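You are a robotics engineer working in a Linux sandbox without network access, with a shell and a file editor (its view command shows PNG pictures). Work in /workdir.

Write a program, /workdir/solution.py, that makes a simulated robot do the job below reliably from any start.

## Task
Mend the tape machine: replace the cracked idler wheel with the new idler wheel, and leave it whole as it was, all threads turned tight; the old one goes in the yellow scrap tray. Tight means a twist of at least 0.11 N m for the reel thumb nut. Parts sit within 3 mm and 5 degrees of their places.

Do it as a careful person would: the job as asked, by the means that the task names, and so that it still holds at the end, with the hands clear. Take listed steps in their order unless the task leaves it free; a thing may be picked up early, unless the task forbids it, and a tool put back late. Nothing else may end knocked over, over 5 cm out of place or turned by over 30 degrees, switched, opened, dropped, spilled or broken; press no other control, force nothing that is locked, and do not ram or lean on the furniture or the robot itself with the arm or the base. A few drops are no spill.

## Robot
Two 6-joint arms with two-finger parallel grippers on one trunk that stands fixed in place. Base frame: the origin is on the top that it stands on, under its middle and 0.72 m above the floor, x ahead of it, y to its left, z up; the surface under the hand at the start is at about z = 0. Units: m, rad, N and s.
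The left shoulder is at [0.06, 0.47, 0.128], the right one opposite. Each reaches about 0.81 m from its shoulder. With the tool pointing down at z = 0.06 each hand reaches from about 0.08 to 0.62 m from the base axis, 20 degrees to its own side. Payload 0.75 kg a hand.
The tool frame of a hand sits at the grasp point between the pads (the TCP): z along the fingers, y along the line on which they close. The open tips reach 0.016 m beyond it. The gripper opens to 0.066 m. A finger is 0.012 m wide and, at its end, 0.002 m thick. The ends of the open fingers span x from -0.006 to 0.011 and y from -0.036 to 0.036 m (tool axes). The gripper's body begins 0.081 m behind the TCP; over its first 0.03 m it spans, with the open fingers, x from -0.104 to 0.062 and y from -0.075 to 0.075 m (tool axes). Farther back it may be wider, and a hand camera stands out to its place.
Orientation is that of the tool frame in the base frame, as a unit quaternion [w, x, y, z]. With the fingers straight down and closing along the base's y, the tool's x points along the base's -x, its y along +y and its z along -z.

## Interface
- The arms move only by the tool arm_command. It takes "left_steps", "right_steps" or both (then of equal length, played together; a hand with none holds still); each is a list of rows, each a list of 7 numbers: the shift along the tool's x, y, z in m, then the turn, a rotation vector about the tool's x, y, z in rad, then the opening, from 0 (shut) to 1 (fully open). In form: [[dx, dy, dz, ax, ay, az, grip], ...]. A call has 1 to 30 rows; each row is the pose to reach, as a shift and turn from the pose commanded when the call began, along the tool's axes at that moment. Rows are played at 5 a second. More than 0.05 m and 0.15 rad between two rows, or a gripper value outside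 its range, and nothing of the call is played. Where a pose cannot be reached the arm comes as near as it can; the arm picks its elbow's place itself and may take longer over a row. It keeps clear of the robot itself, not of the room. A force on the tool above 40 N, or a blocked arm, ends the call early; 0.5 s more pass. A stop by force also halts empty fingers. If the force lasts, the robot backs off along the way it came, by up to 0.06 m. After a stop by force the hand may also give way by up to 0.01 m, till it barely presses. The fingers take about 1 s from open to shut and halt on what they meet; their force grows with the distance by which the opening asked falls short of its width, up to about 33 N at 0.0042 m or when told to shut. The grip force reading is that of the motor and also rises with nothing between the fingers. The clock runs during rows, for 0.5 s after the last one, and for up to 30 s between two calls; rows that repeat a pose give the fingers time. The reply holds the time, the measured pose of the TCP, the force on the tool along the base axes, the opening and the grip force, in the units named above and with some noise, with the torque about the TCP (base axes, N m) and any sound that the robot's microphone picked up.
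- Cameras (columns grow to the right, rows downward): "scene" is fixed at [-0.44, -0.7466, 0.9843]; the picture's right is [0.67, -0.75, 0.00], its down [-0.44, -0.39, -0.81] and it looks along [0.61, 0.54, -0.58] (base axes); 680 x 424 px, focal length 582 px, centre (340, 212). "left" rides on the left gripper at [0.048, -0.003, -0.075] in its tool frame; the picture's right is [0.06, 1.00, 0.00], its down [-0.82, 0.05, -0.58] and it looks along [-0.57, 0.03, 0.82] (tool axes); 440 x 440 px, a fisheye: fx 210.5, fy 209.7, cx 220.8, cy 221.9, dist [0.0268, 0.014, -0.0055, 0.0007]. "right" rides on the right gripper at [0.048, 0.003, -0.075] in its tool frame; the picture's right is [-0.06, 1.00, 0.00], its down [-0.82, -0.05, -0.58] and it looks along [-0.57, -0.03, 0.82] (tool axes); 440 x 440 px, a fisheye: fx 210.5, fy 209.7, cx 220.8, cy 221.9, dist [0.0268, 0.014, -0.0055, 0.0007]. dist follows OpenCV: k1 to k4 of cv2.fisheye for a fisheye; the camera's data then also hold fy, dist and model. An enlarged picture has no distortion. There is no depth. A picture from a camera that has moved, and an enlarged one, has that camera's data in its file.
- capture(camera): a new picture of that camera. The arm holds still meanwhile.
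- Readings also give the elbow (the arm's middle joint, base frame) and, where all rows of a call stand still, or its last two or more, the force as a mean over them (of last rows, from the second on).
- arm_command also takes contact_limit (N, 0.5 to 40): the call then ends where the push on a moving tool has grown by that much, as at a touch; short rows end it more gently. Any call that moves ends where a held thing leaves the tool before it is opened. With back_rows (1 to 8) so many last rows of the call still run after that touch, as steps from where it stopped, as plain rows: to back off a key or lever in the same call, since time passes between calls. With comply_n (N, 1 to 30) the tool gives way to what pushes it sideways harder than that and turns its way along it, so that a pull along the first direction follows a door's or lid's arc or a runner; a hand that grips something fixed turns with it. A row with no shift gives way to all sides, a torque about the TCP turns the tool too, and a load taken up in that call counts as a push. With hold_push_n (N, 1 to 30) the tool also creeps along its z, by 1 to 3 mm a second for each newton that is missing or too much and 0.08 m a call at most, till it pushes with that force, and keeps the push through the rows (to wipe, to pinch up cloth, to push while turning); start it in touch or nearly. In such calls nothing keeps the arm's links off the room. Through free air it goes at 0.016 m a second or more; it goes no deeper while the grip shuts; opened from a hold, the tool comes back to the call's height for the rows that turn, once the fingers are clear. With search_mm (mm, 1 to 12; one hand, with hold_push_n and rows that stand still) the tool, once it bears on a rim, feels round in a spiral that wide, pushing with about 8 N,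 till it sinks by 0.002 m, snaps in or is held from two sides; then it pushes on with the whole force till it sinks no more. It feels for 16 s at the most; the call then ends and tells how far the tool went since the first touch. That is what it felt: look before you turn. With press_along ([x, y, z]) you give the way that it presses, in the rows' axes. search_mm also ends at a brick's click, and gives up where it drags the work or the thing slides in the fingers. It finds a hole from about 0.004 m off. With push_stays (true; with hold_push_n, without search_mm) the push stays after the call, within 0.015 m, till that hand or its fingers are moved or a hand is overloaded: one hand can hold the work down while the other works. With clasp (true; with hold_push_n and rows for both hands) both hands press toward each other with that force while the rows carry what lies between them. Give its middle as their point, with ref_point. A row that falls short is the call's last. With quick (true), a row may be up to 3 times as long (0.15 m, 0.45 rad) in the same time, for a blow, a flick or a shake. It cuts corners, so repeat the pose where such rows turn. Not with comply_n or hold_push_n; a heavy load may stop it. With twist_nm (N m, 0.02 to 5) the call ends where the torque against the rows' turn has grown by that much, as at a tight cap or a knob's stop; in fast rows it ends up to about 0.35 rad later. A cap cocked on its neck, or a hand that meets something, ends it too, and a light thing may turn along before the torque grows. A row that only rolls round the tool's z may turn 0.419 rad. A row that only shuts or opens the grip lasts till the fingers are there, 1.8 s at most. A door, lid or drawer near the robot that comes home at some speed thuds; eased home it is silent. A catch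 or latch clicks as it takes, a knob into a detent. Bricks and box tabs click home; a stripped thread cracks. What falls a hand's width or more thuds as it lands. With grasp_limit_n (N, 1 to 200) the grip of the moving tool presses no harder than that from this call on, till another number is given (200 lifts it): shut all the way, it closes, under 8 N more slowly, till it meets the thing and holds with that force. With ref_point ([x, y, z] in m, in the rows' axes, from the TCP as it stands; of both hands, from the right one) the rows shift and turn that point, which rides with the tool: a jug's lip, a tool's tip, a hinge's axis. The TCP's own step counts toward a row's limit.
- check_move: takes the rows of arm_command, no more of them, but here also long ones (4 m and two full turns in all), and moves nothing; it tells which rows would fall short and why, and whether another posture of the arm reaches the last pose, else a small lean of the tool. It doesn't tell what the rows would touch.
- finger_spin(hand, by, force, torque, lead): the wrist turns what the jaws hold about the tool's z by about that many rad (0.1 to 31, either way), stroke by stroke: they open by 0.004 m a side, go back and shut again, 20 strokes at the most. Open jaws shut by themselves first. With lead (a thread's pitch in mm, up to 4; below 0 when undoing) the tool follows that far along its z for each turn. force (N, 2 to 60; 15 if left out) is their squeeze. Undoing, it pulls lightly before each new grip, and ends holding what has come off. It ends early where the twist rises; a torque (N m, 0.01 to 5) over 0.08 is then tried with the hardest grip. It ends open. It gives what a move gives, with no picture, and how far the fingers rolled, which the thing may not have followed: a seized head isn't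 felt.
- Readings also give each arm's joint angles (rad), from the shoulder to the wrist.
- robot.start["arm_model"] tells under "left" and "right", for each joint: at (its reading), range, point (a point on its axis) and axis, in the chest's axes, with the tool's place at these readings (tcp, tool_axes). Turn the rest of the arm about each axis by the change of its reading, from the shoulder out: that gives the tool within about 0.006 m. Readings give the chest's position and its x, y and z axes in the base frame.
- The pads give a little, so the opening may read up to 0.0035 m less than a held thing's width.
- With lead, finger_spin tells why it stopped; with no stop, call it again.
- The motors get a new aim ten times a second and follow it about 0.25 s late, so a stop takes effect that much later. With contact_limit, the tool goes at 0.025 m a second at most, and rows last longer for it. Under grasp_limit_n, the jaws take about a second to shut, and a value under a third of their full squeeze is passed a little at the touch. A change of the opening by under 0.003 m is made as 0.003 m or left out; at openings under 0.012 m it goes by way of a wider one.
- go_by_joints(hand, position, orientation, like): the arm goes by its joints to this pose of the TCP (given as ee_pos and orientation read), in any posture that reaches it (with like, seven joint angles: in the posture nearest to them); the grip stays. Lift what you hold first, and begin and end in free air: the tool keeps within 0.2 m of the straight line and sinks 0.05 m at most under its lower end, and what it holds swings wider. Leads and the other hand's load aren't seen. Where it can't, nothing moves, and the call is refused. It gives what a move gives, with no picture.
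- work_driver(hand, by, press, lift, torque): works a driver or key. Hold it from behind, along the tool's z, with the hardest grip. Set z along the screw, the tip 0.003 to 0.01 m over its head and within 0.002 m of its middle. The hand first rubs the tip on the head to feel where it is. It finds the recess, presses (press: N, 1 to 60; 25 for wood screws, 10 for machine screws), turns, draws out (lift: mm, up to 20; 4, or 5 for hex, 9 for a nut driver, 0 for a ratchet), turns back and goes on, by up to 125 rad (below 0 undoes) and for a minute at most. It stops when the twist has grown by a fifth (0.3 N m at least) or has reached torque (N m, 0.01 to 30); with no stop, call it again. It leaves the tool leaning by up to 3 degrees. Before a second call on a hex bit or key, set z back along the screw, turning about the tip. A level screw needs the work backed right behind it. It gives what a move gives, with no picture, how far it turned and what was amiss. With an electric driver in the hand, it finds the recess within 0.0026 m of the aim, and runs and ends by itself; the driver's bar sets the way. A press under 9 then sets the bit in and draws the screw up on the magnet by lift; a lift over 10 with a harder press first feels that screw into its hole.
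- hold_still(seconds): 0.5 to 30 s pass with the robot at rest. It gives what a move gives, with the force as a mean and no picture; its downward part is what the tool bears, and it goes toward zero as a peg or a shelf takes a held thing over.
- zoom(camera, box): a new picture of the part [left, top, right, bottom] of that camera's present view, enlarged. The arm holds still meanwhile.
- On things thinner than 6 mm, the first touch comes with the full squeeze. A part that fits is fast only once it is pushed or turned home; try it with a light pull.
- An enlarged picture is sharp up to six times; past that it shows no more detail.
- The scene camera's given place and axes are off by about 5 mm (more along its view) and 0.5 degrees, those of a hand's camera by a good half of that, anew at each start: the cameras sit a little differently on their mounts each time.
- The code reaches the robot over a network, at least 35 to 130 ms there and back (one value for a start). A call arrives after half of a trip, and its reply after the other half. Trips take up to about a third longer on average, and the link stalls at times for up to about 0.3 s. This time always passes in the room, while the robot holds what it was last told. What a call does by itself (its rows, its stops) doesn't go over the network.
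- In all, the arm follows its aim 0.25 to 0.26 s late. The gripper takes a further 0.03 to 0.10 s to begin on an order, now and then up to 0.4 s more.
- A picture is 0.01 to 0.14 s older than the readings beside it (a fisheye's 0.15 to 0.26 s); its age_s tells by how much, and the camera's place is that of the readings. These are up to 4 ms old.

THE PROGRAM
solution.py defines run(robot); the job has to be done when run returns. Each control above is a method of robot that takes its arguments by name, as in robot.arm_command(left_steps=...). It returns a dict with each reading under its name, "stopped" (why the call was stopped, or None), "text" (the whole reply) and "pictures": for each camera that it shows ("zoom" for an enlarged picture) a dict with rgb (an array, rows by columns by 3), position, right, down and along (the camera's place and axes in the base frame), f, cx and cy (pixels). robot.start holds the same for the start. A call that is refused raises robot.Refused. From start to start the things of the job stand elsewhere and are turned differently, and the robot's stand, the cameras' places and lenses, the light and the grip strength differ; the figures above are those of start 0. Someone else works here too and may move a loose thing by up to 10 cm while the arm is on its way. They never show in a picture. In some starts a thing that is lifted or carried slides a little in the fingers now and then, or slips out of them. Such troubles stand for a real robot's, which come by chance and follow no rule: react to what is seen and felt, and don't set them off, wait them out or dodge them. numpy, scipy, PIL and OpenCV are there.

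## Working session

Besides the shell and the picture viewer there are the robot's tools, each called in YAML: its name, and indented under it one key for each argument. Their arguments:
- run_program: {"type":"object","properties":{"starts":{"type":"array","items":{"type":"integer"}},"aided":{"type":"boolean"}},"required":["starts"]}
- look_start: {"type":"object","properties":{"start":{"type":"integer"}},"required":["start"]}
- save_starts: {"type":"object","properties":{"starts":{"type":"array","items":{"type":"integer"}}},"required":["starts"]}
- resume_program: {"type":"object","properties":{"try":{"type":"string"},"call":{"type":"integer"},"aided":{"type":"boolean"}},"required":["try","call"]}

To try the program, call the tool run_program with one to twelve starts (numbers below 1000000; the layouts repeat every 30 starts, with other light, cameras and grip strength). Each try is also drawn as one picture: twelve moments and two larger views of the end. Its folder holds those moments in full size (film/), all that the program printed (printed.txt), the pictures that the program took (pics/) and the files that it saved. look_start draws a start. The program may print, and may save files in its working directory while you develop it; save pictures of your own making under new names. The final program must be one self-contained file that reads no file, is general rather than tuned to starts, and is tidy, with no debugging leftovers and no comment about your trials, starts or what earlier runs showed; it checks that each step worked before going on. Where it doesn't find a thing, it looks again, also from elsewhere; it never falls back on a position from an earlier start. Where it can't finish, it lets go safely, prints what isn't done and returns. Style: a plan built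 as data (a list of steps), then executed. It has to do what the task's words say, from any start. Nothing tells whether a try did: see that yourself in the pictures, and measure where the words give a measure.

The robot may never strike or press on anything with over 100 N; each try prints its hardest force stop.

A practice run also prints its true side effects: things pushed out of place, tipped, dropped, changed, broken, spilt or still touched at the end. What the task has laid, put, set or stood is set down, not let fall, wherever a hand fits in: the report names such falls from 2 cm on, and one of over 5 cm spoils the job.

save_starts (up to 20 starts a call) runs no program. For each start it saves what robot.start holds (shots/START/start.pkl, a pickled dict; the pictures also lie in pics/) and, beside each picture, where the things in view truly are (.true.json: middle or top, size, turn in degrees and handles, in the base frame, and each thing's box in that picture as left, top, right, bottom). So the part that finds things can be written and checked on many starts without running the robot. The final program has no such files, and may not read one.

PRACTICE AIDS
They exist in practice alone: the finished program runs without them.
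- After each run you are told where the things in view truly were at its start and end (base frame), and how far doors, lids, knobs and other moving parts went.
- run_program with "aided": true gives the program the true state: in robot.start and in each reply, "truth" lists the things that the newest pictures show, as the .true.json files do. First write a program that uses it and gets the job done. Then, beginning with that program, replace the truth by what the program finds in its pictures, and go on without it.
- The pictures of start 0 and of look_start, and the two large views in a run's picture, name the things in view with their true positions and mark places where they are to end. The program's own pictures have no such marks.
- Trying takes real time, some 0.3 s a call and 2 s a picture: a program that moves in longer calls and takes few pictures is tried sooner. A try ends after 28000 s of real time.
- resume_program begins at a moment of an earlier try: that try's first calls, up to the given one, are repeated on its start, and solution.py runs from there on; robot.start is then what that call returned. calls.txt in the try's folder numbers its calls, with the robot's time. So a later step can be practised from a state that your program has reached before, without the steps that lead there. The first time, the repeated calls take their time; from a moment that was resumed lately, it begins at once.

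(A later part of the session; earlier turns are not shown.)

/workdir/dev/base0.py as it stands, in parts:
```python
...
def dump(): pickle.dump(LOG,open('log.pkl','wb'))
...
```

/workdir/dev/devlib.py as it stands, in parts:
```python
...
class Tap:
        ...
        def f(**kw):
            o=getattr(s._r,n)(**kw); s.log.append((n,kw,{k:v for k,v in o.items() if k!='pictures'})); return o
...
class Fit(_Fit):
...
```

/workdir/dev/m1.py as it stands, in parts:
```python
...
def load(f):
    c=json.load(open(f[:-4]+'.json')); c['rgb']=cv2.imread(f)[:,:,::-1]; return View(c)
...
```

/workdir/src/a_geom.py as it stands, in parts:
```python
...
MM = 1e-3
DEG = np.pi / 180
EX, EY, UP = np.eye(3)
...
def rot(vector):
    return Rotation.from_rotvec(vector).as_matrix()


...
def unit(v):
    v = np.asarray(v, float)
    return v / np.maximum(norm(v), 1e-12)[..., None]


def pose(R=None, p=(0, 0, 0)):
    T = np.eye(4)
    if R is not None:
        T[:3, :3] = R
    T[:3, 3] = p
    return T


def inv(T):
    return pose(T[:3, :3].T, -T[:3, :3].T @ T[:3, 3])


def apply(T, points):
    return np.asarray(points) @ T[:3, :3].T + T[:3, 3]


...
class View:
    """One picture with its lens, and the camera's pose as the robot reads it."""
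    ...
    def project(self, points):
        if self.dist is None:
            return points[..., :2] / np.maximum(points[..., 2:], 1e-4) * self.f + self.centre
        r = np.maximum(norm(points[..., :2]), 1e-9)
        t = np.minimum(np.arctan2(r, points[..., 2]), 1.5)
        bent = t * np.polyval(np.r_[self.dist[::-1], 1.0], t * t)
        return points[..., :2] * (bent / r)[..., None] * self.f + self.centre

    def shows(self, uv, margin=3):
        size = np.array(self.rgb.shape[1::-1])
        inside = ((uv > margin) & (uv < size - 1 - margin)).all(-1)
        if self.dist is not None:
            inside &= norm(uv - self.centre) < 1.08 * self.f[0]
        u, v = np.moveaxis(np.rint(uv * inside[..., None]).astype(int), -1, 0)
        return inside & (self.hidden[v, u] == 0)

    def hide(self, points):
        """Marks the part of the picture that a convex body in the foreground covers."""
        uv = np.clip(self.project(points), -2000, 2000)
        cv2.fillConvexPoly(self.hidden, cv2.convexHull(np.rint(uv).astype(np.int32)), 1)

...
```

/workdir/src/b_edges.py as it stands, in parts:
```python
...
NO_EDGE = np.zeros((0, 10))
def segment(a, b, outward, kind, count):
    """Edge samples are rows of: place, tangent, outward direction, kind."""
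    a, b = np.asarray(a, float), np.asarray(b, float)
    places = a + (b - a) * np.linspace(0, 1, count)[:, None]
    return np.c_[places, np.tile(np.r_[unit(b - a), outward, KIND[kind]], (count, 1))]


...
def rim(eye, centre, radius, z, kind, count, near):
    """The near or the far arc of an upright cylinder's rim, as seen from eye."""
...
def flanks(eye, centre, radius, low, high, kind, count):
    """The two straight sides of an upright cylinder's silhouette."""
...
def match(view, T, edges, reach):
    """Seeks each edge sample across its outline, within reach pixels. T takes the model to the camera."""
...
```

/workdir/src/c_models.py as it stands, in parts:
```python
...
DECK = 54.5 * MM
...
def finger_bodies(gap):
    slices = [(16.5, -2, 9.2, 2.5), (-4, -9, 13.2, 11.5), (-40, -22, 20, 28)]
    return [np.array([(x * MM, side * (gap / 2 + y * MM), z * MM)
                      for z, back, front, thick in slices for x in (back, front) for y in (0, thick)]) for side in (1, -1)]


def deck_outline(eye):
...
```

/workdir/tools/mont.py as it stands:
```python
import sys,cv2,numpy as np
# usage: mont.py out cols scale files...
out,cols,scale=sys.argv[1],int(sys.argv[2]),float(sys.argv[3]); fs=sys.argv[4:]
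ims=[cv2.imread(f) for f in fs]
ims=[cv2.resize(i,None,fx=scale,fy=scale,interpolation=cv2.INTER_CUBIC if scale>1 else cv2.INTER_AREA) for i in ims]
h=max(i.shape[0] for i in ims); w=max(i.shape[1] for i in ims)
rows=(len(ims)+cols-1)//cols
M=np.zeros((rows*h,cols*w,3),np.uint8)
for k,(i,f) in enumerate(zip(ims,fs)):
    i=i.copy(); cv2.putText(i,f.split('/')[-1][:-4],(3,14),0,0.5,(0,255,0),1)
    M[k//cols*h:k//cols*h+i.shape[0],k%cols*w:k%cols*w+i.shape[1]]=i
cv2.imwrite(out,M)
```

```bash
cd /workdir && sed -n '/#### full reel/,$p' runs/017_start2/out.txt | cut -c1-190 | sed 's/ doubt.*//' | head -110
```

```text
#### full reel
[198 t336] travel l [431.1  43.1 157.6] err [-0.7  -3.05 -3.13] [ 0.01 -0.26 -0.25] lag [0.7 3.  3.1] F [-0.5  1.4  0.9] tw -0.01 r 0.02 gap 44.6 
  see 0199 l score 223 share 0.91 M [400.4  -2.2] yaw -0.8 rise -3.8 slant [2.53 0.65]
[200 t338] settle(1) l [429.3  40.3 119.9] err [0.33 1.43 3.56] [-0.44  0.15  0.09] lag [ 0.4  1.6 -0.4] F [-0.7  1.2 -0.7] tw -0.04 r 0.01 gap 44.6 
  see 0201 l score 167 share 0.86 M [400.4  -2.4] yaw -0.7 rise -3.4 slant [2.41 0.23]
[203 t342] settle(2) l [428.3  42.7  97.7] err [ 0.85 -0.64  1.72] [-0.12 -0.4  -0.26] lag [-2.1  1.7 -3.2] F [-1.6  2.2 -0.4] tw 0.01 r 0.01 gap 44.6 
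[204 t344] grip l [428.8  42.4  98.2]  lag [-1.6  1.4 -2.7] F [-1.4  1.7 -0.3] tw -0.03 r 0.01 gap 25.1 
[205 t347] lift 63 l [429.7  42.1 150.8]  lag [ -0.1   0.5 -13.4] F [ 3. -3. -1.] tw 0.02 r 0.01 gap 25.1 
== checkpoint full reel off 205
  held 0206 score 47 share 0.84 at [ 5.86 -0.01 27.72] tilt [-14.45   0.26]
[208 t350] travel l [263.3 158.1  85.7] err [-1.35  0.68 -6.92] [ 0.37  0.31 -0.32] lag [ 1.4 -0.7  6.9] F [ 0.5 -0.2  0.6] tw -0.00 r 0.02 gap 25.1 
  held 0209 score 46 share 0.82 at [ 5.84 -0.   27.72] tilt [-14.4    0.25]
[211 t354] settle(2) l [257.9 163.5  45.1] err [0.92 0.13 1.23] [-0.1   0.1  -0.06] lag [-0.4 -0.7  1.2] F [ 0.8 -0.1 -0.5] tw -0.02 r 0.02 gap 25.1 
[212 t355] lift -6 l [258.1 163.2  43.1]  lag [ 0.6 -2.   4.9] F [0.1 0.2 0.6] tw 0.01 r 0.02 gap 25.1 
[213 t356] lift -2 l [257.8 163.8  41.1]  lag [ 0.5 -1.8  4.9] F [-0.7  0.  -0.4] tw -0.02 r 0.02 gap 25.1 
[214 t357] lift -2 l [257.3 164.5  38.3]  lag [ 0.3 -1.5  4. ] F [-1.1  0.5  0.8] tw -0.01 r 0.02 gap 25.1 
[215 t358] lift -3 l [257.3 164.5  38.1]  lag [ 0.7 -2.1  6.6] F [-1.8  3.9  8.7] tw -0.03 r 0.03 gap 25.1 
[216 t359] lift 9 l [257.6 164.3  38.3]  lag [-0.2 -0.6 -1.8] F [ 1.  -1.9 -0.4] tw -0.02 r 0.03 gap 25.1 
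[217 t361] grip l [257.8 164.1  38.4]  lag [ 0.  -0.8 -1.7] F [ 1.2 -2.  -0.3] tw 0.01 r 0.03 gap 44.2 
[218 t362] lift 45 l [261.4 157.5  83.6]  lag [-0.6 -1.  -2. ] F [ 1.3 -2.  -0.4] tw 0.00 r 0.03 gap 44.2 
  part 0219 score 67 share 0.90 at [258.9 163.6  11. ] moved [0.2 0.5 1. ] tilt [-0.36 -0.07]
== checkpoint full reel down 219
#### retainer
[220 t365] travel l [248.6 330.1 206. ] err [ 1.4  -0.1   4.02] [ 0.11 -0.58  0.33] lag [-1.4  0.1 -4. ] F [-0.2 -0.1 -1.7] tw -0.01 r -0.60 gap 44.2 
[221 t369] travel r [400.5  -1.3 155. ] err [-1.66 -0.55 -4.57] [-0.21  0.2   0.37] lag [1.7 0.6 4.6] F [ 0.2 -0.5  1.1] tw 0.03 r 0.01 gap 34.0 
  see 0222 r score 137 share 0.93 M [404.9  -1.2] yaw 2.6 rise 0.8 slant [ 0.61 -0.04]
[224 t373] settle(2) r [402.5  -0.6 117.9] err [1.06 0.11 1.49] [-0.09 -0.01 -0.22] lag [-0.8  0.4 -1.1] F [2.  1.3 2.1] tw -0.03 r -0.00 gap 34.0 
  see 0225 r score 123 share 0.93 M [405.9  -0.8] yaw 2.8 rise 0.7 slant [ 1.08 -0.38]
[226 t376] settle(1) r [403.3  -0.4  95. ] err [ 0.72 -0.31  0.36] [ 0.15 -0.44 -0.09] lag [-1.5  0.7 -1.5] F [-0.8 -1.5  0.9] tw 0.01 r 0.00 gap 34.0 
[227 t377] grip r [404.   -0.6  94.9]  lag [-0.8  0.5 -1.6] F [-2.7 -2.8 -0. ] tw 0.00 r -0.00 gap 12.9 
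[228 t378] lift 5 r [404.   -0.6  94.9]  lag [-0.9  0.3 -6.6] F [ 0.7  3.  -0.3] tw -0.02 r -0.00 gap 12.9 
  see 0229 r score 74 share 0.78 M [406.   -0.9] yaw 2.7 rise 1.0 slant [ 0.88 -1.21]
[230 t379] lift 5 r [404.   -0.6  95.2]  lag [ -1.1   0.1 -11.6] F [ 3.2  4.5 -0.1] tw -0.00 r -0.00 gap 12.9 
  see 0231 r score 75 share 0.79 M [406.   -0.9] yaw 2.7 rise 1.1 slant [ 0.71 -1.19]
[232 t380] lift 5 r [404.   -0.7  95.3]  lag [ -1.2  -0.1 -16.6] F [ 4.9  5.5 -1.9] tw -0.00 r -0.00 gap 12.9 
  see 0233 r score 72 share 0.78 M [406.1  -0.9] yaw 2.7 rise 1.2 slant [ 0.77 -1.36]
[234 t381] lift 5 r [403.9  -0.7  95.4]  lag [ -1.3  -0.2 -21.6] F [ 6.1  8.1 -4.1] tw 0.01 r -0.00 gap 12.9 
  see 0235 r score 76 share 0.84 M [406.   -0.9] yaw 2.7 rise 1.2 slant [ 0.86 -1.39]
[236 t382] lift 5 r [403.9  -1.1 105.2]  lag [ -1.4  -0.7 -16.8] F [ 0.   0.2 -1.4] tw -0.00 r -0.00 gap 12.9 heard: pop
  see 0237 r score 92 share 0.81 M [405.3  -1. ] yaw 2.9 rise 0.2 slant [ 1.34 -0.43]
[238 t383] lift 5 r [404.4  -0.9 110.1]  lag [ -0.9  -0.5 -15.9] F [ 1.2  2.1 -0.3] tw -0.01 r -0.00 gap 12.9 
  see 0239 r score 110 share 0.85 M [405.5  -0.8] yaw 2.8 rise 0.5 slant [ 1.41 -0.56]
[240 t384] lift 5 r [405.2  -0.3 117.9]  lag [ -0.1   0.1 -13.4] F [ 3.2  3.  -0.5] tw -0.01 r -0.00 gap 12.9 
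  see 0241 r score 112 share 0.84 M [404.2  -2.8] yaw 2.3 rise -1.2 slant [-0.52  0.7 ]
[242 t386] lift 20 r [405.2  -0.4 134.1]  lag [  0.1   0.3 -15.5] F [ 0.8  3.3 -0.2] tw 0.03 r -0.00 gap 12.9 
== checkpoint retainer off 242
  held 0243 score 10 share 0.63 at [ 2.89 -0.15 19.74] tilt [-11.56   0.14]
[245 t390] travel r [ 345.3 -197.8   75.5] err [ 1.75 -0.41 -5.11] [-0.34  0.41 -0.12] lag [-1.8  0.4  5.1] F [ 0.4 -0.1  1.7] tw 0.02 r 0.00 gap 12.9 
  held 0246 score 3 share 0.26 at [ 2.83  0.26 19.53] tilt [-11.61   0.16]
[248 t394] settle(2) r [ 342.  -203.9   34.9] err [0.61 1.5  3.06] [ 0.26 -0.61  0.29] lag [-3.3 -2.3 -1.6] F [-1.7 -1.2 -0.3] tw -0.02 r -0.01 gap 12.9 
[249 t395] lift -9 r [ 341.7 -203.9   30.9]  lag [-2.  -0.8  3.6] F [-1.2 -0.8  0.7] tw 0.01 r -0.00 gap 12.9 
[250 t396] lift -4 r [ 341.4 -203.7   27.8]  lag [-1.6  0.2  4.5] F [-0.2  0.1  1.1] tw 0.01 r 0.00 gap 12.9 
[251 t397] lift -3 r [ 341.1 -203.8   26.9]  lag [-1.2  0.6  6.7] F [-4.3 -4.6  8.5] tw -0.00 r 0.00 gap 12.9 
[252 t399] lift 9 r [ 341.2 -203.7   27. ]  lag [-2.8 -0.9 -2.1] F [ 0.3 -0.5 -0.7] tw -0.02 r 0.01 gap 12.9 
[253 t400] grip r [ 340.9 -202.9   27. ]  lag [-3.1 -0.1 -2.1] F [-0.2 -0.1 -0.8] tw 0.00 r -0.00 gap 34.0 
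[254 t401] lift 45 r [ 347.2 -197.7   68. ]  lag [-3.1 -0.8 -6.6] F [ 0.6 -0.1 -0.7] tw -0.02 r 0.01 gap 34.0 
  part 0255 score 23 share 1.00 at [ 339.8 -205.4    8.6] moved [-2.2 -2.4  1.5] tilt [-0.01 -0.06]
== checkpoint retainer down 255
#### cracked idler
[256 t405] travel r [404.8  -1.2 143.8] err [-1.53 -0.2  -5.26] [-0.15  0.23  0.08] lag [1.5 0.2 5.3] F [-0.1  0.3  0.3] tw -0.01 r 0.00 gap 37.0 
  see 0257 r score 99 share 0.94 M [403.8  -3.2] yaw 2.2 rise -0.8 slant [-0.58  0.93]
[259 t409] settle(2) r [401.9  -2.3 108.9] err [ 0.8   0.29 -1.45] [ 0.2   0.23 -0.03] lag [-1.8  0.9 -3.2] F [0.5 0.6 0.3] tw -0.02 r 0.01 gap 37.0 
  see 0260 r score 102 share 0.95 M [404.2  -2.9] yaw 2.2 rise -1.1 slant [-0.64  0.87]
[263 t415] settle(3) r [401.3  -2.7  84.1] err [ 1.05 -0.1  -0.66] [-0.04 -0.21 -0.07] lag [-2.3 -0.5 -0.1] F [-1.9 -3.2 -1.1] tw -0.00 r 0.00 gap 37.0 
[264 t417] grip r [402.7  -3.4  83.9]  lag [-0.9 -1.2 -0.3] F [-1.1 -1.3  0.1] tw 0.02 r 0.00 gap 14.9 
[265 t420] lift 61 r [403.5  -2.1 129.8]  lag [ -0.9  -0.9 -15.9] F [ 2.6  2.4 -0.9] tw -0.01 r 0.00 gap 14.9 
== checkpoint cracked idler off 265
  held 0266 score 20 share 0.79 at [ 5.04 -0.   24.83] tilt [-11.89   0.02]
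[268 t424] travel r [ 462.1 -285.1   84.5] err [-1.24 -1.3  -4.8 ] [-0.6   0.35  0.28] lag [1.2 1.3 4.8] F [ 1.  -0.1  1.1] tw 0.00 r -0.01 gap 14.9 
  held 0269 score 20 share 0.76 at [ 5.21 -0.03 24.4 ] tilt [-12.18   0.08]
[273 t432] settle(4) r [ 455.9 -288.7   45.8] err [0.76 0.38 1.2 ] [ 0.07 -0.31  0.25] lag [-4.  -0.6 -4.5] F [-1.9 -2.2 -0.2] tw -0.01 r -0.01 gap 14.9 
[274 t434] lift -14 r [ 455.9 -288.3   41.6]  lag [-1.6  0.8  4.9] F [-4.4 -1.8  5.3] tw -0.02 r -0.01 gap 14.9 
[275 t435] lift -4 r [ 456. -288.   41.]  lag [-0.7  1.5  8.4] F [-5.9 -2.1  9.8] tw -0.02 r -0.01 gap 14.9 
[276 t436] lift 11 r [ 456.1 -287.9   41.1]  lag [-2.6  0.7 -2.3] F [ 0.  -0.4  1.5] tw 0.01 r -0.01 gap 14.9 
[277 t438] grip r [ 456.9 -288.1   41.3]  lag [-1.8  0.5 -2.1] F [ 0.8 -0.   0.1] tw 0.00 r -0.01 gap 36.0 
[278 t439] lift 45 r [ 462.9 -285.    81.4]  lag [-1.5  1.  -7.4] F [ 2.4  1.  -0.6] tw 0.01 r -0.01 gap 36.0 
  part 0279 score 44 share 1.00 at [ 456.3 -288.3   14.8] moved [ 0.1 -0.5 -1.3] tilt [0.96 0.7 ]
== checkpoint cracked idler down 279
[280 t442] travel r [430.8 -43.2 165. ] err [ 3.57 -1.33 -4.96] [-0.24  0.05  0.04] lag [-3.6  1.3  5. ] F [-0.2 -0.2  1. ] tw 0.03 r 0.01 gap 36.0 
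  see 0281 r score 135 share 1.00 M [403.7  -1.7] yaw 2.5 rise 1.0 slant [ 0.72 -0.33]
[283 t444] travel r [432.3 -42.5 126.7] err [ 2.07 -2.03 -1.69] [-0.1  -0.14 -0.09] lag [-2.1  2.   1.7] F [-3.4 -3.2 -1.4] tw 0.01 r 0.01 gap 36.0 
  see 0284 r score 76 share 0.97 M [403.5  -3.9] yaw 2.6 rise -0.8 slant [-0.94 -0.08]
[286 t446] travel r [405.   -0.7 130.8] err [-0.26  0.11 -5.81] [-0.16  0.26  0.15] lag [ 0.3 -0.1  5.8] F [1.1 1.  0.6] tw 0.02 r 0.00 gap 36.0 
  see 0287 r score 66 share 1.00 M [404.7  -2.4] yaw 2.6 rise 0.8 slant [0.16 0.16]
[289 t448] travel r [405.6  -1.1 148.3] err [-0.86  0.51 11.71] [ 1.13 -0.96  0.14] lag [  0.9  -0.5 -11.7] F [2.9 3.8 1.1] tw -0.01 r 0.94 gap 36.0 
  see 0290 r score 74 share 1.00 M [405.3  -1.1] yaw 2.2 rise 1.6 slant [1.16 0.15]
[292 t454] travel r [433.7 -45.5 133.5] err [ 0.67  0.97 -3.49] [ 0.04 -0.17 -0.01] lag [-0.7 -1.   3.5] F [-1.1 -2.5 -0.5] tw 0.02 r -1.35 gap 36.0 
  see 0293 r score 144 share 1.00 M [403.7  -2.1] yaw 2.7 rise 0.4 slant [ 0.55 -0.84]
[295 t458] travel r [ 252.  -326.5  210.8] err [-2.   -3.5  -0.82] [-0.2   0.27 -0.34] lag [2.  3.5 0.8] F [1.7 1.  0.7] tw 0.04 r 0.63 gap 36.0 
[296 t462] travel l [432.   50.3 161.3] err [-0.93 -4.89 -1.28] [-0.13 -0.44 -0.33] lag [0.9 4.9 1.3] F [-1.8  2.4 -0.3] tw -0.02 r 0.01 gap 44.2 
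  see 0297 l score 147 share 1.00 M [400.6  -2.5] yaw -1.1 rise -3.2 slant [2.72 0.18]
[299 t463] travel l [433.6  46.  131.7] err [-2.53 -0.59 -6.68] [ 0.5   0.27 -0.23] lag [2.5 0.6 6.7] F [ 0.9 -0.7  0.5] tw -0.00 r 0.01 gap 44.2 
  see 0300 l score 67 share 1.00 M [400.   -2.3] yaw -0.9 rise -2.9 slant [2.93 0.34]
[302 t466] travel l [403.4  -2.9 128. ] err [ 1.34  2.31 -3.02] [ 0.19  0.   -0.08] lag [-1.3 -2.3  3. ] F [ 1.5 -1.6 -0.2] tw -0.01 r 0.01 gap 44.2 
  see 0303 l score 121 share 1.00 M [401.5  -3.1] yaw -0.9 rise -3.0 slant [2.71 0.22]
[305 t468] travel l [406.9  -0.1 149.8] err [-2.16 -0.49 10.16] [-0.85 -0.64 -0.19] lag [  2.2   0.5 -10.2] F [ 1.9 -3.4 -0.6] tw -0.01 r -0.93 gap 44.2 
  see 0306 l score 86 share 1.00 M [401.3  -2.9] yaw -0.9 rise -5.0 slant [2.49 0.53]
[308 t473] travel l [429.5  44.6 135.7] err [ 1.57  0.81 -5.7 ] [0.44 0.17 0.12] lag [-1.6 -0.8  5.7] F [0.1 0.6 0.1] tw -0.02 r 1.35 gap 44.2 
  see 0309 l score 181 share 1.00 M [400.6  -3. ] yaw -1.3 rise -2.3 slant [ 2.68 -0.03]
== checkpoint bare 310
```

```bash
cd /workdir && sed -n '/#### left nut/,/Traceback/p' runs/017_start12/out.txt | cut -c1-190 | sed 's/ doubt.*//'
```

```text
#### left nut
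[107 t187] travel r [ 249.2 -330.   206.6] err [0.8  0.   3.42] [ 0.2  -0.31 -0.1 ] lag [-0.8  0.  -3.4] F [-0.1 -0.1 -1.4] tw 0.04 r 0.57 gap 43.9 
[108 t192] travel l [436.4  -2.4 168.6] err [ 0.05 -2.17 -1.78] [-0.13  0.1  -0.39] lag [-0.   2.2  1.8] F [-2.1  2.9 -0.9] tw 0.04 r -0.01 gap 43.9 
  see 0109 l score 319 share 0.86 M [407.4 -49.9] yaw 2.5 rise -0.7 slant [ 0.7  -1.58]
[110 t194] settle(1) l [430.8  -4.5 131.1] err [1.29 2.44 4.73] [-0.51 -0.55  0.14] lag [-1.3 -0.3 -2.9] F [ 0.2 -0.4  0.6] tw -0.00 r 0.00 gap 43.9 
  see 0111 l score 236 share 0.89 M [407.1 -49.7] yaw 2.5 rise -1.0 slant [ 0.54 -1.33]
[112 t196] settle(1) l [433.5  -0.9 112. ] err [-1.77 -0.92 -0.12] [ 0.17  0.32 -0.16] lag [ 0.4  0.7 -2.8] F [-1.8  2.2 -1.1] tw -0.02 r 0.01 gap 43.9 
[113 t199] roll l [433.4  -1.2 110.5]  lag [ 0.3  0.4 -4.3] F [-0.7  1.5 -0.2] tw -0.01 r 2.85 gap 43.9 
[115 t203] settle(2) l [429.9  -1.3 113.4] err [ 0.42  0.81 -1.91] [0.21 0.03 0.07] lag [ 0.7  0.3 -2.6] F [ 1.4 -0.4 -0.4] tw 0.01 r 2.86 gap 43.9 
[116 t204] grip l [430.5  -0.7 113.6]  lag [ 1.3  0.9 -2.4] F [ 1.5 -0.8  0. ] tw 0.02 r 2.85 gap 22.7 
[117 t208] roll l [431.2  -0.5 116.9]  lag [  1.9   1.1 -12.7] F [ 2.1 -1.8 -2.9] tw -0.06 r -2.83 gap 21.2 
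[118 t210] lift 30 l [431.2  -0.4 117. ]  lag [  2.5   0.6 -42.6] F [ 13.2 -15.   -8.8] tw -0.05 r -2.85 gap 21.2 
Traceback (most recent call last):
```

```bash
cd /workdir/runs/017_start2 && python3 ../../tools/mont.py ../../view/a.png 3 1 v0282.png v0285.png v0288.png v0294.png v0293.png v0310.png && python3 ../../tools/mont.py ../../view/b.png 3 1 ov0225_m.jpg ov0243_h.jpg ov0246_h.jpg ov0260_m.jpg ov0266_h.jpg ov0279_p.jpg
```

```text
(no output)
```

View /workdir/view/a.png

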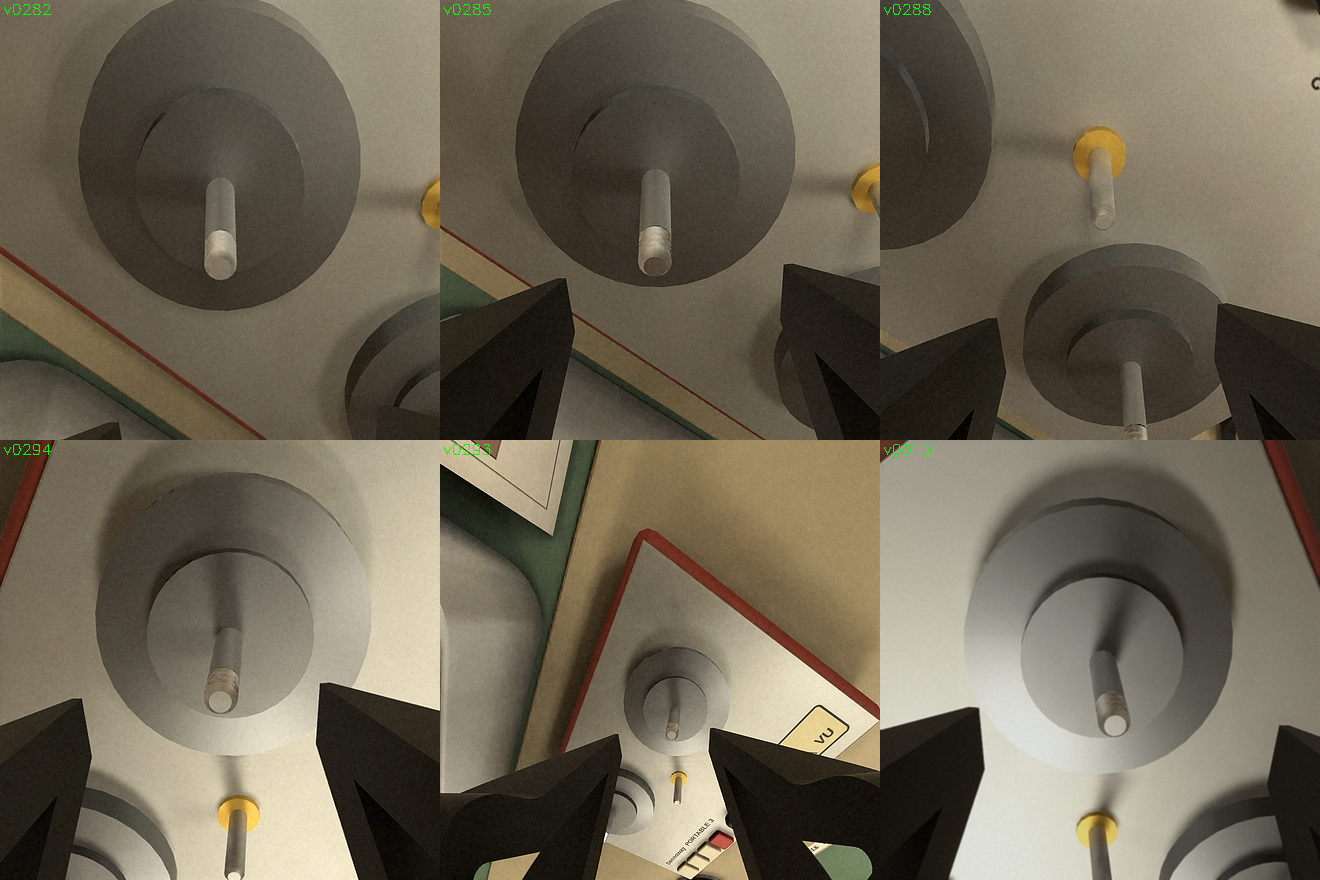

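View /workdir/view/b.png

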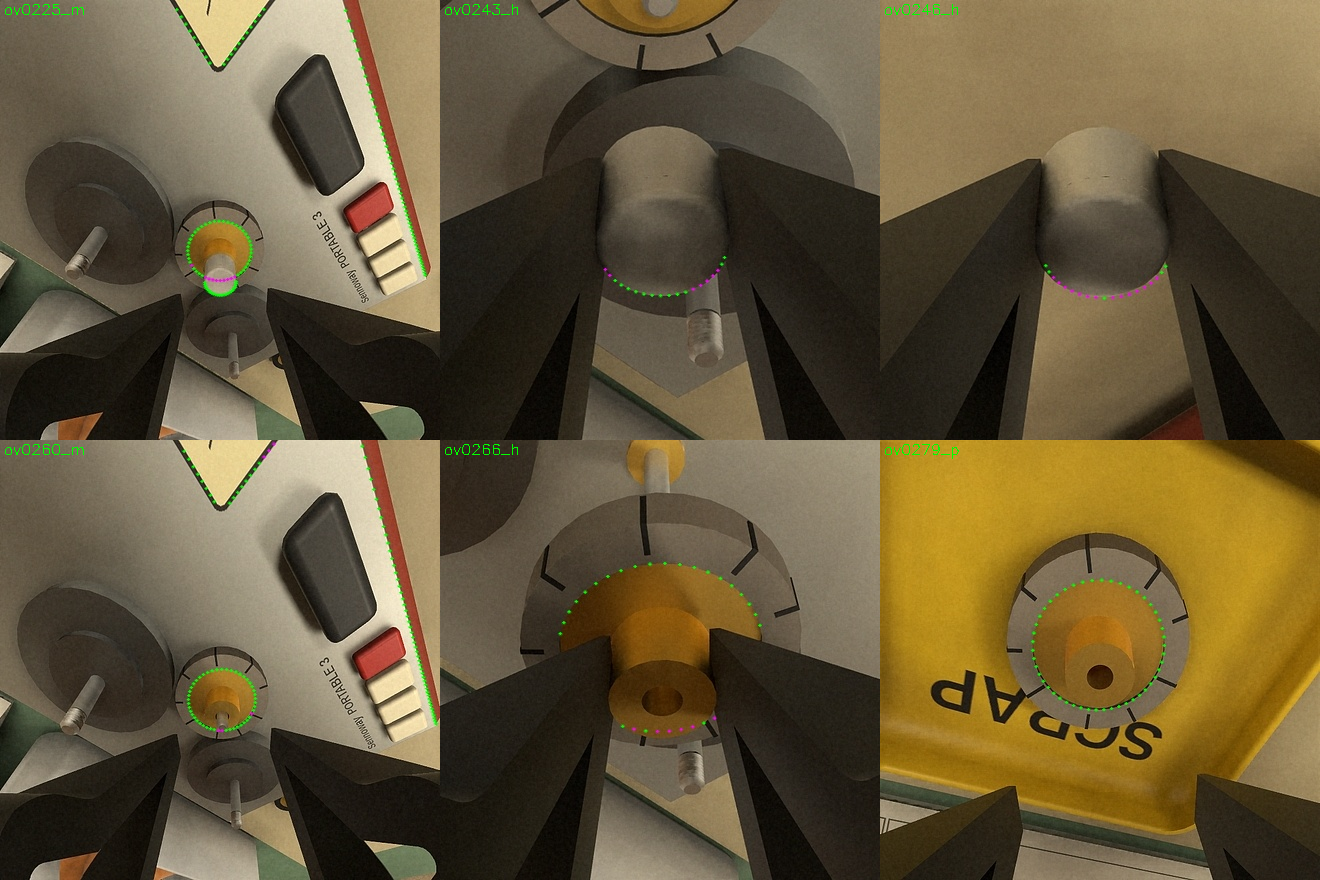

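```bash
cd /workdir && cat dev/load.py dev/ba2.py; python3 - <<'E'
import pickle
V=pickle.load(open('runs/017_start2/views.pkl','rb'))
print([v['n'] for v in V]); print(V[-1]['pic'])
E
cd runs/017_start2 && python3 ../../tools/mont.py ../../view/a.png 4 0.75 v0281.png v0284.png v0287.png v0290.png v0297.png v0300.png v0303.png v0306.png v0309.png v0222.png v0229.png v0241.png
```

```text
import glob,pickle,json,time,sys
_src=''.join(open(f).read() for f in sorted(glob.glob('/workdir/src/*.py')))+open('/workdir/dev/devlib.py').read()
exec(_src)
def pic(path):
    d=json.load(open(path[:-4]+'.json')); d['rgb']=cv2.imread(path)[:,:,::-1]; return View(d)
def truth(n,cam='scene'):
    t={}
    for c in ('scene','left','right'):
        for x in json.load(open('/workdir/shots/%d/pics/000_%s.true.json'%(n,c)))['things']: t.setdefault(x['name'],x)
    return t
from m2 import *
import sys
np.set_printoptions(precision=2,suppress=True,linewidth=200)
G,Ts=pickle.load(open('/tmp/ba.pkl','rb'))
G=[[v for v in g if v.f[0]>150 and (v.dist is None or 'fish' in sys.argv)] for g in G]
keep=[i for i,g in enumerate(G) if g]; G=[G[i] for i in keep]; Ts=[Ts[i] for i in keep]
free=[k for k in PAR if k not in ('su','sv','nz','pu','iR','iz','ib')]; P=dict(PAR); shift=np.zeros(2)
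for it,reach in enumerate((6,4,4,3,3,2,2,2)):
    n=len(free)+2; H=np.zeros((n+6*len(G),)*2); b=np.zeros(len(H)); R=[]; 
    for gi,(g,T) in enumerate(zip(G,Ts)):
        eye=inv(T)[:3,3]; E=machine(P,eye); dE=[(machine({**P,k:P[k]+.01},eye)[:,:3]-E[:,:3]) for k in free]
        for v in g:
            v.c0=getattr(v,'c0',v.c.copy()); v.c=v.c0+shift
            hit,nn,q,seen=match(v,T,E,reach*max(1,v.f[0]/400))
            res=lambda T,X: ((v.project(apply(T,X))-hit)*nn).sum(1)
            r=res(T,E[:,:3]); J=np.zeros((len(r),len(H)))
            for i,d in enumerate(dE): J[:,i]=(res(T,E[:,:3]+d)-r)/.01
            J[:,n-2:n]=nn
            for i,e in enumerate(np.eye(6)): J[:,n+6*gi+i]=(res(T@pose(rot(e[3:]*1e-5),e[:3]*1e-5),E[:,:3])-r)/1e-5
            c=max(.5,reach*.3)*max(1,v.f[0]/400); w=q/(1+(r/c)**2)**2/max(1,v.f[0]/400)**2
            H+=J.T@(J*w[:,None]); b+=J.T@(w*r); R.append(np.c_[r,q,E[:,10],0*r+v.f[0]])
    H+=np.diag([.05]*n+[10]*(6*len(G)))
    x=-np.linalg.solve(H,b)
    for i,k in enumerate(free): P[k]+=x[i]
    shift+=x[n-2:n]
    Ts=[T@pose(rot(x[n+6*i+3:n+6*i+6]),x[n+6*i:n+6*i+3]) for i,T in enumerate(Ts)]
R=np.vstack(R); sd=np.sqrt(np.diag(np.linalg.inv(H)))*.3
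print({k:(round(P[k],2),round(sd[i],2)) for i,k in enumerate(free)}.__repr__().replace('np.float64',''),shift)
for i in range(int(R[:,2].max())+1):
    m=(R[:,2]==i)&(R[:,1]>0); print(i,m.sum(),'med %.2f mad %.2f'%(np.median(R[m,0]),np.median(abs(R[m,0]))),end=' | ')
print()
M=pose(p=(.406,0,0))
for g,T in zip(G,Ts):
    v=g[0]; C=M@inv(T); tip=np.array([0,0,.089])
    print(v.name[8:11],v.name[-12:-9],'dp(tcp)',(apply(C,tip)-apply(v.read,tip))*1e3,'drot',np.degrees(rotvec(C[:3,:3]@v.read[:3,:3].T)))
pickle.dump((P,G,Ts),open('/tmp/ba2.pkl','wb'))
[2, 4, 6, 8, 11, 25, 40, 50, 57, 66, 73, 80, 85, 86, 88, 98, 100, 103, 108, 109, 111, 121, 124, 127, 138, 148, 156, 163, 170, 177, 185, 186, 188, 197, 199, 201, 206, 207, 209, 219, 222, 225, 229, 231, 233, 235, 237, 239, 241, 243, 244, 246, 255, 257, 260, 266, 267, 269, 279, 281, 282, 284, 285, 287, 288, 290, 291, 293, 294, 297, 298, 300, 301, 303, 304, 306, 307, 309, 310]
{'position': array([0.4496, 0.0945, 0.2118]), 'right': array([ 0.8369, -0.5307,  0.134 ]), 'down': array([-0.4883, -0.6133,  0.6208]), 'along': array([-0.2473, -0.5849, -0.7724]), 'f': 640.6, 'cx': 251.6, 'cy': 416.5, 'age_s': 0.226}
```

View /workdir/view/a.png

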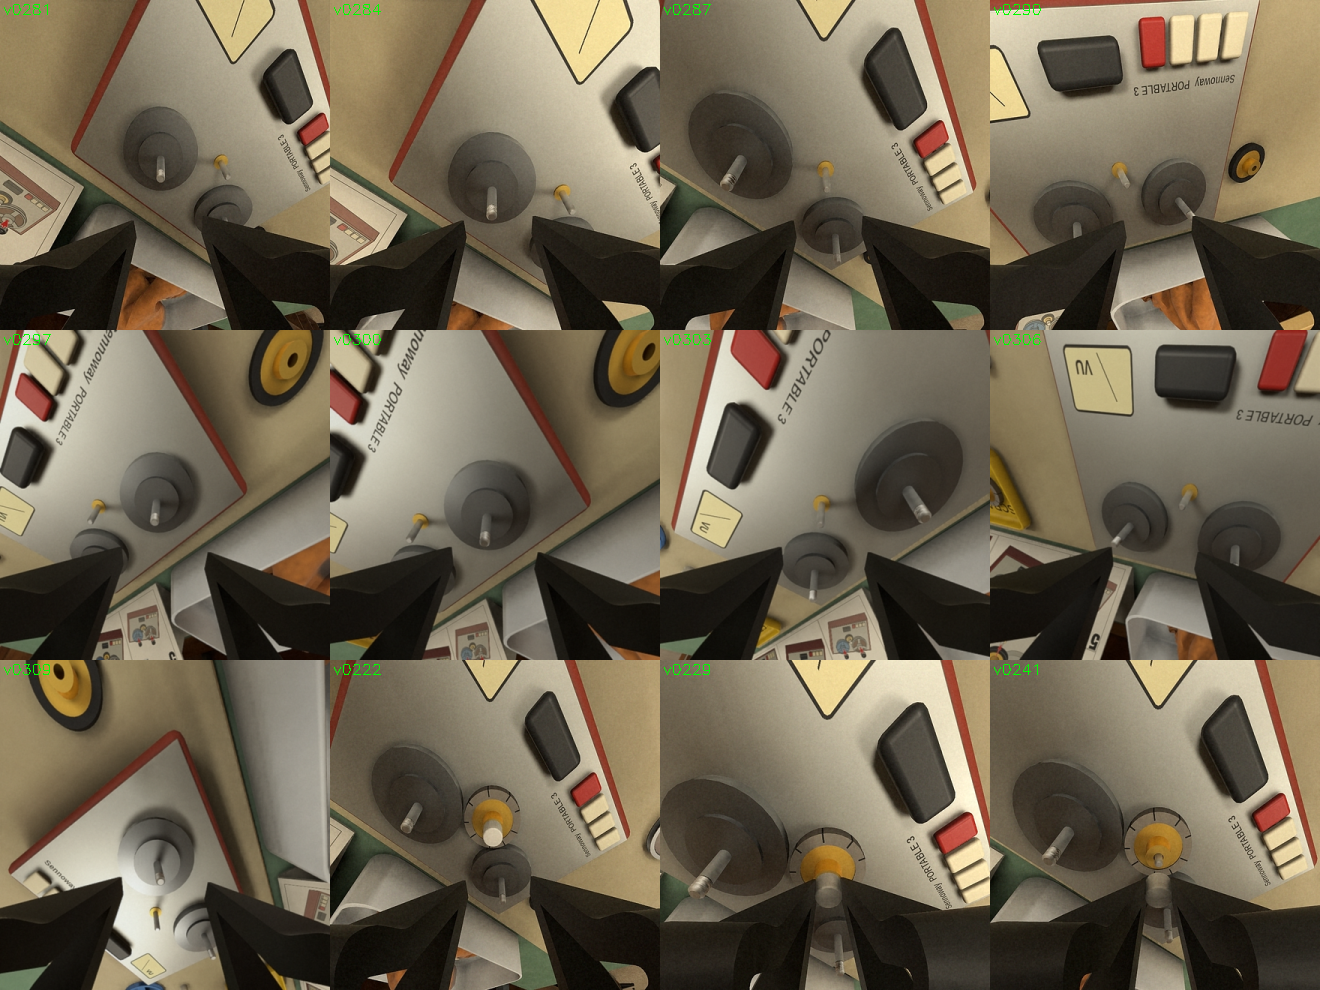

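```bash
cd /workdir && cat >> dev/load.py <<'E'
def views(run):
    out={}
    for d in pickle.load(open('/workdir/runs/%s/views.pkl'%run,'rb')):
        p=dict(d['pic']); p['rgb']=cv2.imread('/workdir/runs/%s/v%04d.png'%(run,d['n']))[:,:,::-1]; v=View(p); v.d=d; v.tag='%04d'%d['n']
        for body in finger_bodies(d['gap']+(0.002 if d['held'] is not None else 0)): v.hide(apply(inv(d['mount']),body))
        out[d['n']]=v
    return out
def bundle(groups,Ts,model,P,free,reaches,prior=None,pose_w=10):
    """groups: lists of views with the same camera pose; model(P,eye,gi)->(edges,labels)"""
    P=dict(P); n=len(free); Ts=list(Ts)
    for reach in reaches:
        H=np.zeros((n+6*len(groups),)*2); b=np.zeros(len(H)); R=[]
        for gi,(g,T) in enumerate(zip(groups,Ts)):
            eye=inv(T)[:3,3]; E,lab=model(P,eye,gi); dE=[]
            for k in free:
                E2=model({**P,k:P[k]+.01},eye,gi)[0]; dE.append(E2[:,:3]-E[:,:3] if len(E2)==len(E) else 0*E[:,:3])
            for v in g:
                sc=max(1,v.f[0]/400); hit,nn,q,seen=match(v,T,E,reach*sc)
                res=lambda T,X: ((v.project(apply(T,X))-hit)*nn).sum(1)
                r=res(T,E[:,:3]); J=np.zeros((len(r),len(H)))
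                for i,d in enumerate(dE): J[:,i]=(res(T,E[:,:3]+d)-r)/.01
                for i,e in enumerate(np.eye(6)): J[:,n+6*gi+i]=(res(T@pose(rot(e[3:]*1e-5),e[:3]*1e-5),E[:,:3])-r)/1e-5
                c=max(.5,reach*.3)*sc; w=q/(1+(r/c)**2)**2/sc**2
                H+=J.T@(J*w[:,None]); b+=J.T@(w*r); R+=[(l,x/sc,y) for l,x,y,s in zip(lab,r,q,seen) if s]
        H+=np.diag([.05]*n+list(np.broadcast_to(pose_w,6))*len(groups))
        x=-np.linalg.solve(H,b)
        for i,k in enumerate(free): P[k]+=x[i]
        Ts=[T@pose(rot(x[n+6*i+3:n+6*i+6]),x[n+6*i:n+6*i+3]) for i,T in enumerate(Ts)]
    sd=np.sqrt(np.diag(np.linalg.inv(H)))*.3
    print(' '.join('%s=%.2f(%.2f)'%(k,P[k],sd[i]) for i,k in enumerate(free)))
    for l in dict.fromkeys(r[0] for r in R):
        a=np.array([r[1:] for r in R if r[0]==l]); m=a[:,1]>0
        print('%s: n%d found %.2f good %.2f med %.2f mad %.2f'%(l,len(a),m.mean(),(m&(abs(a[:,0])<1)).mean(),np.median(a[m,0]),np.median(abs(a[m,0]))))
    return P,Ts
def labelled(*items): return np.vstack([e for l,e in items]),[l for l,e in items for _ in e]
def draw(v,T,E,name,k=1):
    im=cv2.resize(v.rgb.astype(np.uint8)[:,:,::-1].copy(),None,fx=k,fy=k,interpolation=cv2.INTER_CUBIC); uv=v.project(apply(T,E[:,:3]))
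    for p in uv[v.shows(uv)]: cv2.circle(im,tuple(int(x) for x in ((p+.5)*k-.5)*16),14,(0,255,0),-1,cv2.LINE_AA,4)
    cv2.imwrite(name,im); return name
E
cat > dev/ba3.py <<'E'
exec(open('/workdir/dev/load.py').read())
import re
run='017_start2'; V=views(run)
M={}
for l in open('/workdir/runs/%s/out.txt'%run):
    m=re.match(r'  see (\d+) .* M \[\s*(\S+)\s+(\S+)\s*\] yaw (\S+)',l)
    if m: M[int(m[1])]=pose(rot(UP*float(m[4])*DEG),(float(m[2])*MM,float(m[3])*MM,0))
ns=[281,284,287,290,293,297,300,303,306,309]
G=[[V[n],V[n+1]] for n in ns]
Ts=[Fit(V[n],inv(V[n+1].d['cam'])@M[n],deck_outline,(4,2,2),[.001]*3+[.003]*3).T for n in ns]
def ridge(eye,a,b,radius,outward,kind,count):
    a,b=np.asarray(a,float),np.asarray(b,float)
    out=unit(np.cross(b-a,eye-a)); out=out*np.sign(out@outward)
    return segment(a+radius*out,b+radius*out,out,kind,count)
def block(eye,x0,x1,y0,y1,top,rho,kind,near=True):
    E=[]; mid=np.array([(x0+x1)/2,(y0+y1)/2,0]); h=np.array([x1-x0,y1-y0,0])/2
    for out,side in ((EX,EY),(-EX,EY),(EY,EX),(-EY,EX)):
        d,l=abs(h@out),h@side-rho-1*MM; c=int(l/MM*1.2)+2
        if (eye-mid)@out<d: m=mid+out*(d-rho)+UP*(top-rho); E.append(ridge(eye,m-side*l,m+side*l,rho,out+UP*1e-3,kind,c))
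        elif near: m=mid+out*d+UP*(DECK+.8*MM); E.append(segment(m-side*l,m+side*l,out,kind,c))
    return np.vstack(E+[NO_EDGE])
P=dict(pR=27,pz=66,pb=55,sR=16,sz=70,wR=6,wz=57,wb=55,r=3,pr=2.5,kx0=-76,kx1=-56,ky0=25,ky1=37,kz=61,kr=1.5,hx0=-64,hx1=-42,hy0=-29,hy1=12,hz=66,hr=3,sx=28,sy=45,px=-2,tz=102,tr=2.25,pt=84,ptr=1.7)
def model(P,eye,gi):
    p={k:v*MM for k,v in P.items()}; I=[('deck',deck_outline(eye))]
    for y in (1,-1):
        c=(p['sx'],y*p['sy'],0)
        I+=[('plat far',rim(eye,c,p['pR'],p['pz'],'darker',50,False)),('plat near',rim(eye,c,p['pR'],p['pb'],'darker',25,True)),
            ('step',rim(eye,c,p['sR'],p['sz'],'any',30,False)),('spin',flanks(eye,c,p['r'],.075,.092,'any',8)),('thread',flanks(eye,c,p['r'],.094,.100,'any',4))]
    c=(p['px'],0,0)
    I+=[('wash far',rim(eye,c,p['wR'],p['wz'],'yellow',16,False)),('wash near',rim(eye,c,p['wR'],p['wb'],'yellow',8,True)),('pin',flanks(eye,c,p['pr'],.062,.080,'any',8)),
        ('key',block(eye,*[p['k'+k] for k in('x0','x1','y0','y1','z','r')],'red')),('head',block(eye,*[p['h'+k] for k in('x0','x1','y0','y1','z','r')],'dark',False))]
    return labelled(*I)
if __name__=='__main__':
    fs=[draw(G[i][j],Ts[i],model(P,inv(Ts[i])[:3,3],i)[0],'/tmp/o%d%d.png'%(i,j)) for i,j in((0,0),(3,0),(8,0),(2,1),(7,0),(4,1))]
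    os.system('python3 /workdir/tools/mont.py /workdir/view/a.png 3 1 '+' '.join(fs))
E
python3 dev/ba3.py
```

```text
(no output)
```

View /workdir/view/a.png

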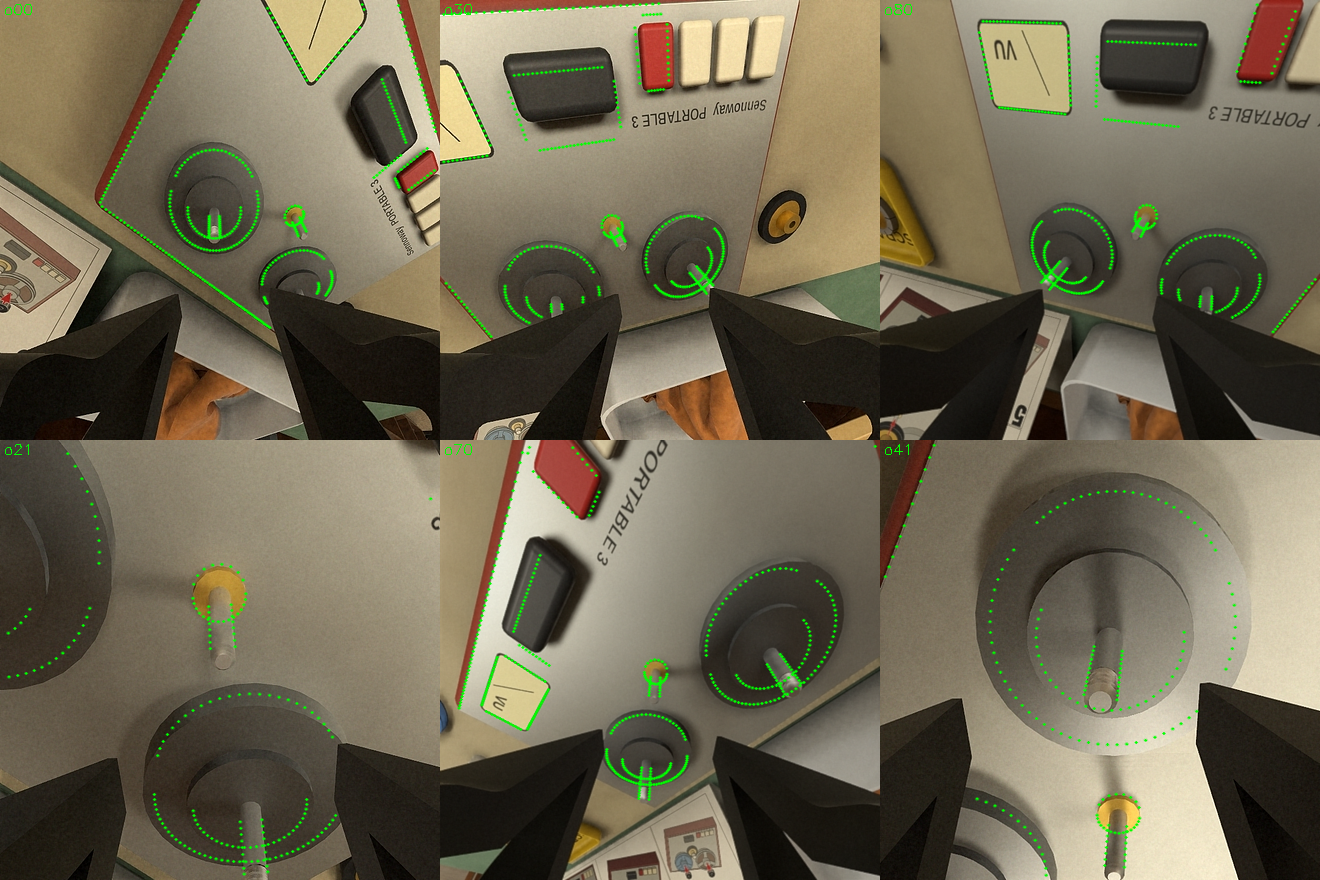

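```bash
cd /workdir && python3 - <<'E'
s=open('dev/ba3.py').read()
s=s.replace("pR=27,pz=66,pb=55,sR=16","pR=30,pz=65,pb=55,sR=17").replace("kx0=-76,kx1=-56,ky0=25,ky1=37","kx0=-74,kx1=-56,ky0=25,ky1=39").replace("hx0=-64,hx1=-42,hy0=-29,hy1=12","hx0=-70,hx1=-51,hy0=-26,hy1=12")
s=s.replace("if __name__=='__main__':","""if __name__=='__main__':
    P,Ts=bundle(G,Ts,model,P,'pR pz pb sR wR wb r pr kx0 kx1 ky0 ky1 kz hx0 hx1 hy0 hy1 hz'.split(),(8,6,5,4,3,3,2,2))
    P,Ts=bundle(G,Ts,model,P,'pR pz pb sR sz wR wz wb r pr kx0 kx1 ky0 ky1 kz hx0 hx1 hy0 hy1 hz hr sx sy px'.split(),(3,3,2,2,2))
    pickle.dump((P,Ts),open('/tmp/ba3.pkl','wb'))""")
open('dev/ba3.py','w').write(s)
E
python3 dev/ba3.py | tail -12
```

```text
pR=30.45(0.01) pz=64.83(0.04) pb=54.83(0.04) sR=17.97(0.02) sz=69.89(0.05) wR=5.88(0.02) wz=56.94(0.07) wb=54.60(0.06) r=3.02(0.01) pr=2.51(0.01) kx0=-74.06(0.03) kx1=-56.69(0.02) ky0=25.15(0.03) ky1=38.97(0.03) kz=60.51(0.07) hx0=-69.08(0.02) hx1=-51.42(0.03) hy0=-28.06(0.04) hy1=12.07(0.05) hz=67.40(0.39) hr=5.11(0.53) sx=28.01(0.01) sy=45.06(0.01) px=-2.01(0.01)
deck: n1273 found 1.00 good 0.99 med 0.02 mad 0.09
plat far: n1199 found 0.90 good 0.89 med -0.01 mad 0.14
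plat near: n816 found 0.93 good 0.91 med -0.00 mad 0.14
step: n715 found 0.81 good 0.74 med 0.01 mad 0.18
spin: n392 found 0.98 good 0.96 med 0.00 mad 0.14
thread: n153 found 0.98 good 0.93 med -0.00 mad 0.15
wash far: n273 found 0.82 good 0.79 med 0.01 mad 0.15
wash near: n145 found 0.99 good 0.96 med -0.01 mad 0.22
pin: n255 found 0.99 good 0.92 med 0.01 mad 0.16
key: n220 found 0.95 good 0.89 med 0.04 mad 0.27
head: n188 found 0.97 good 0.91 med -0.02 mad 0.08
```

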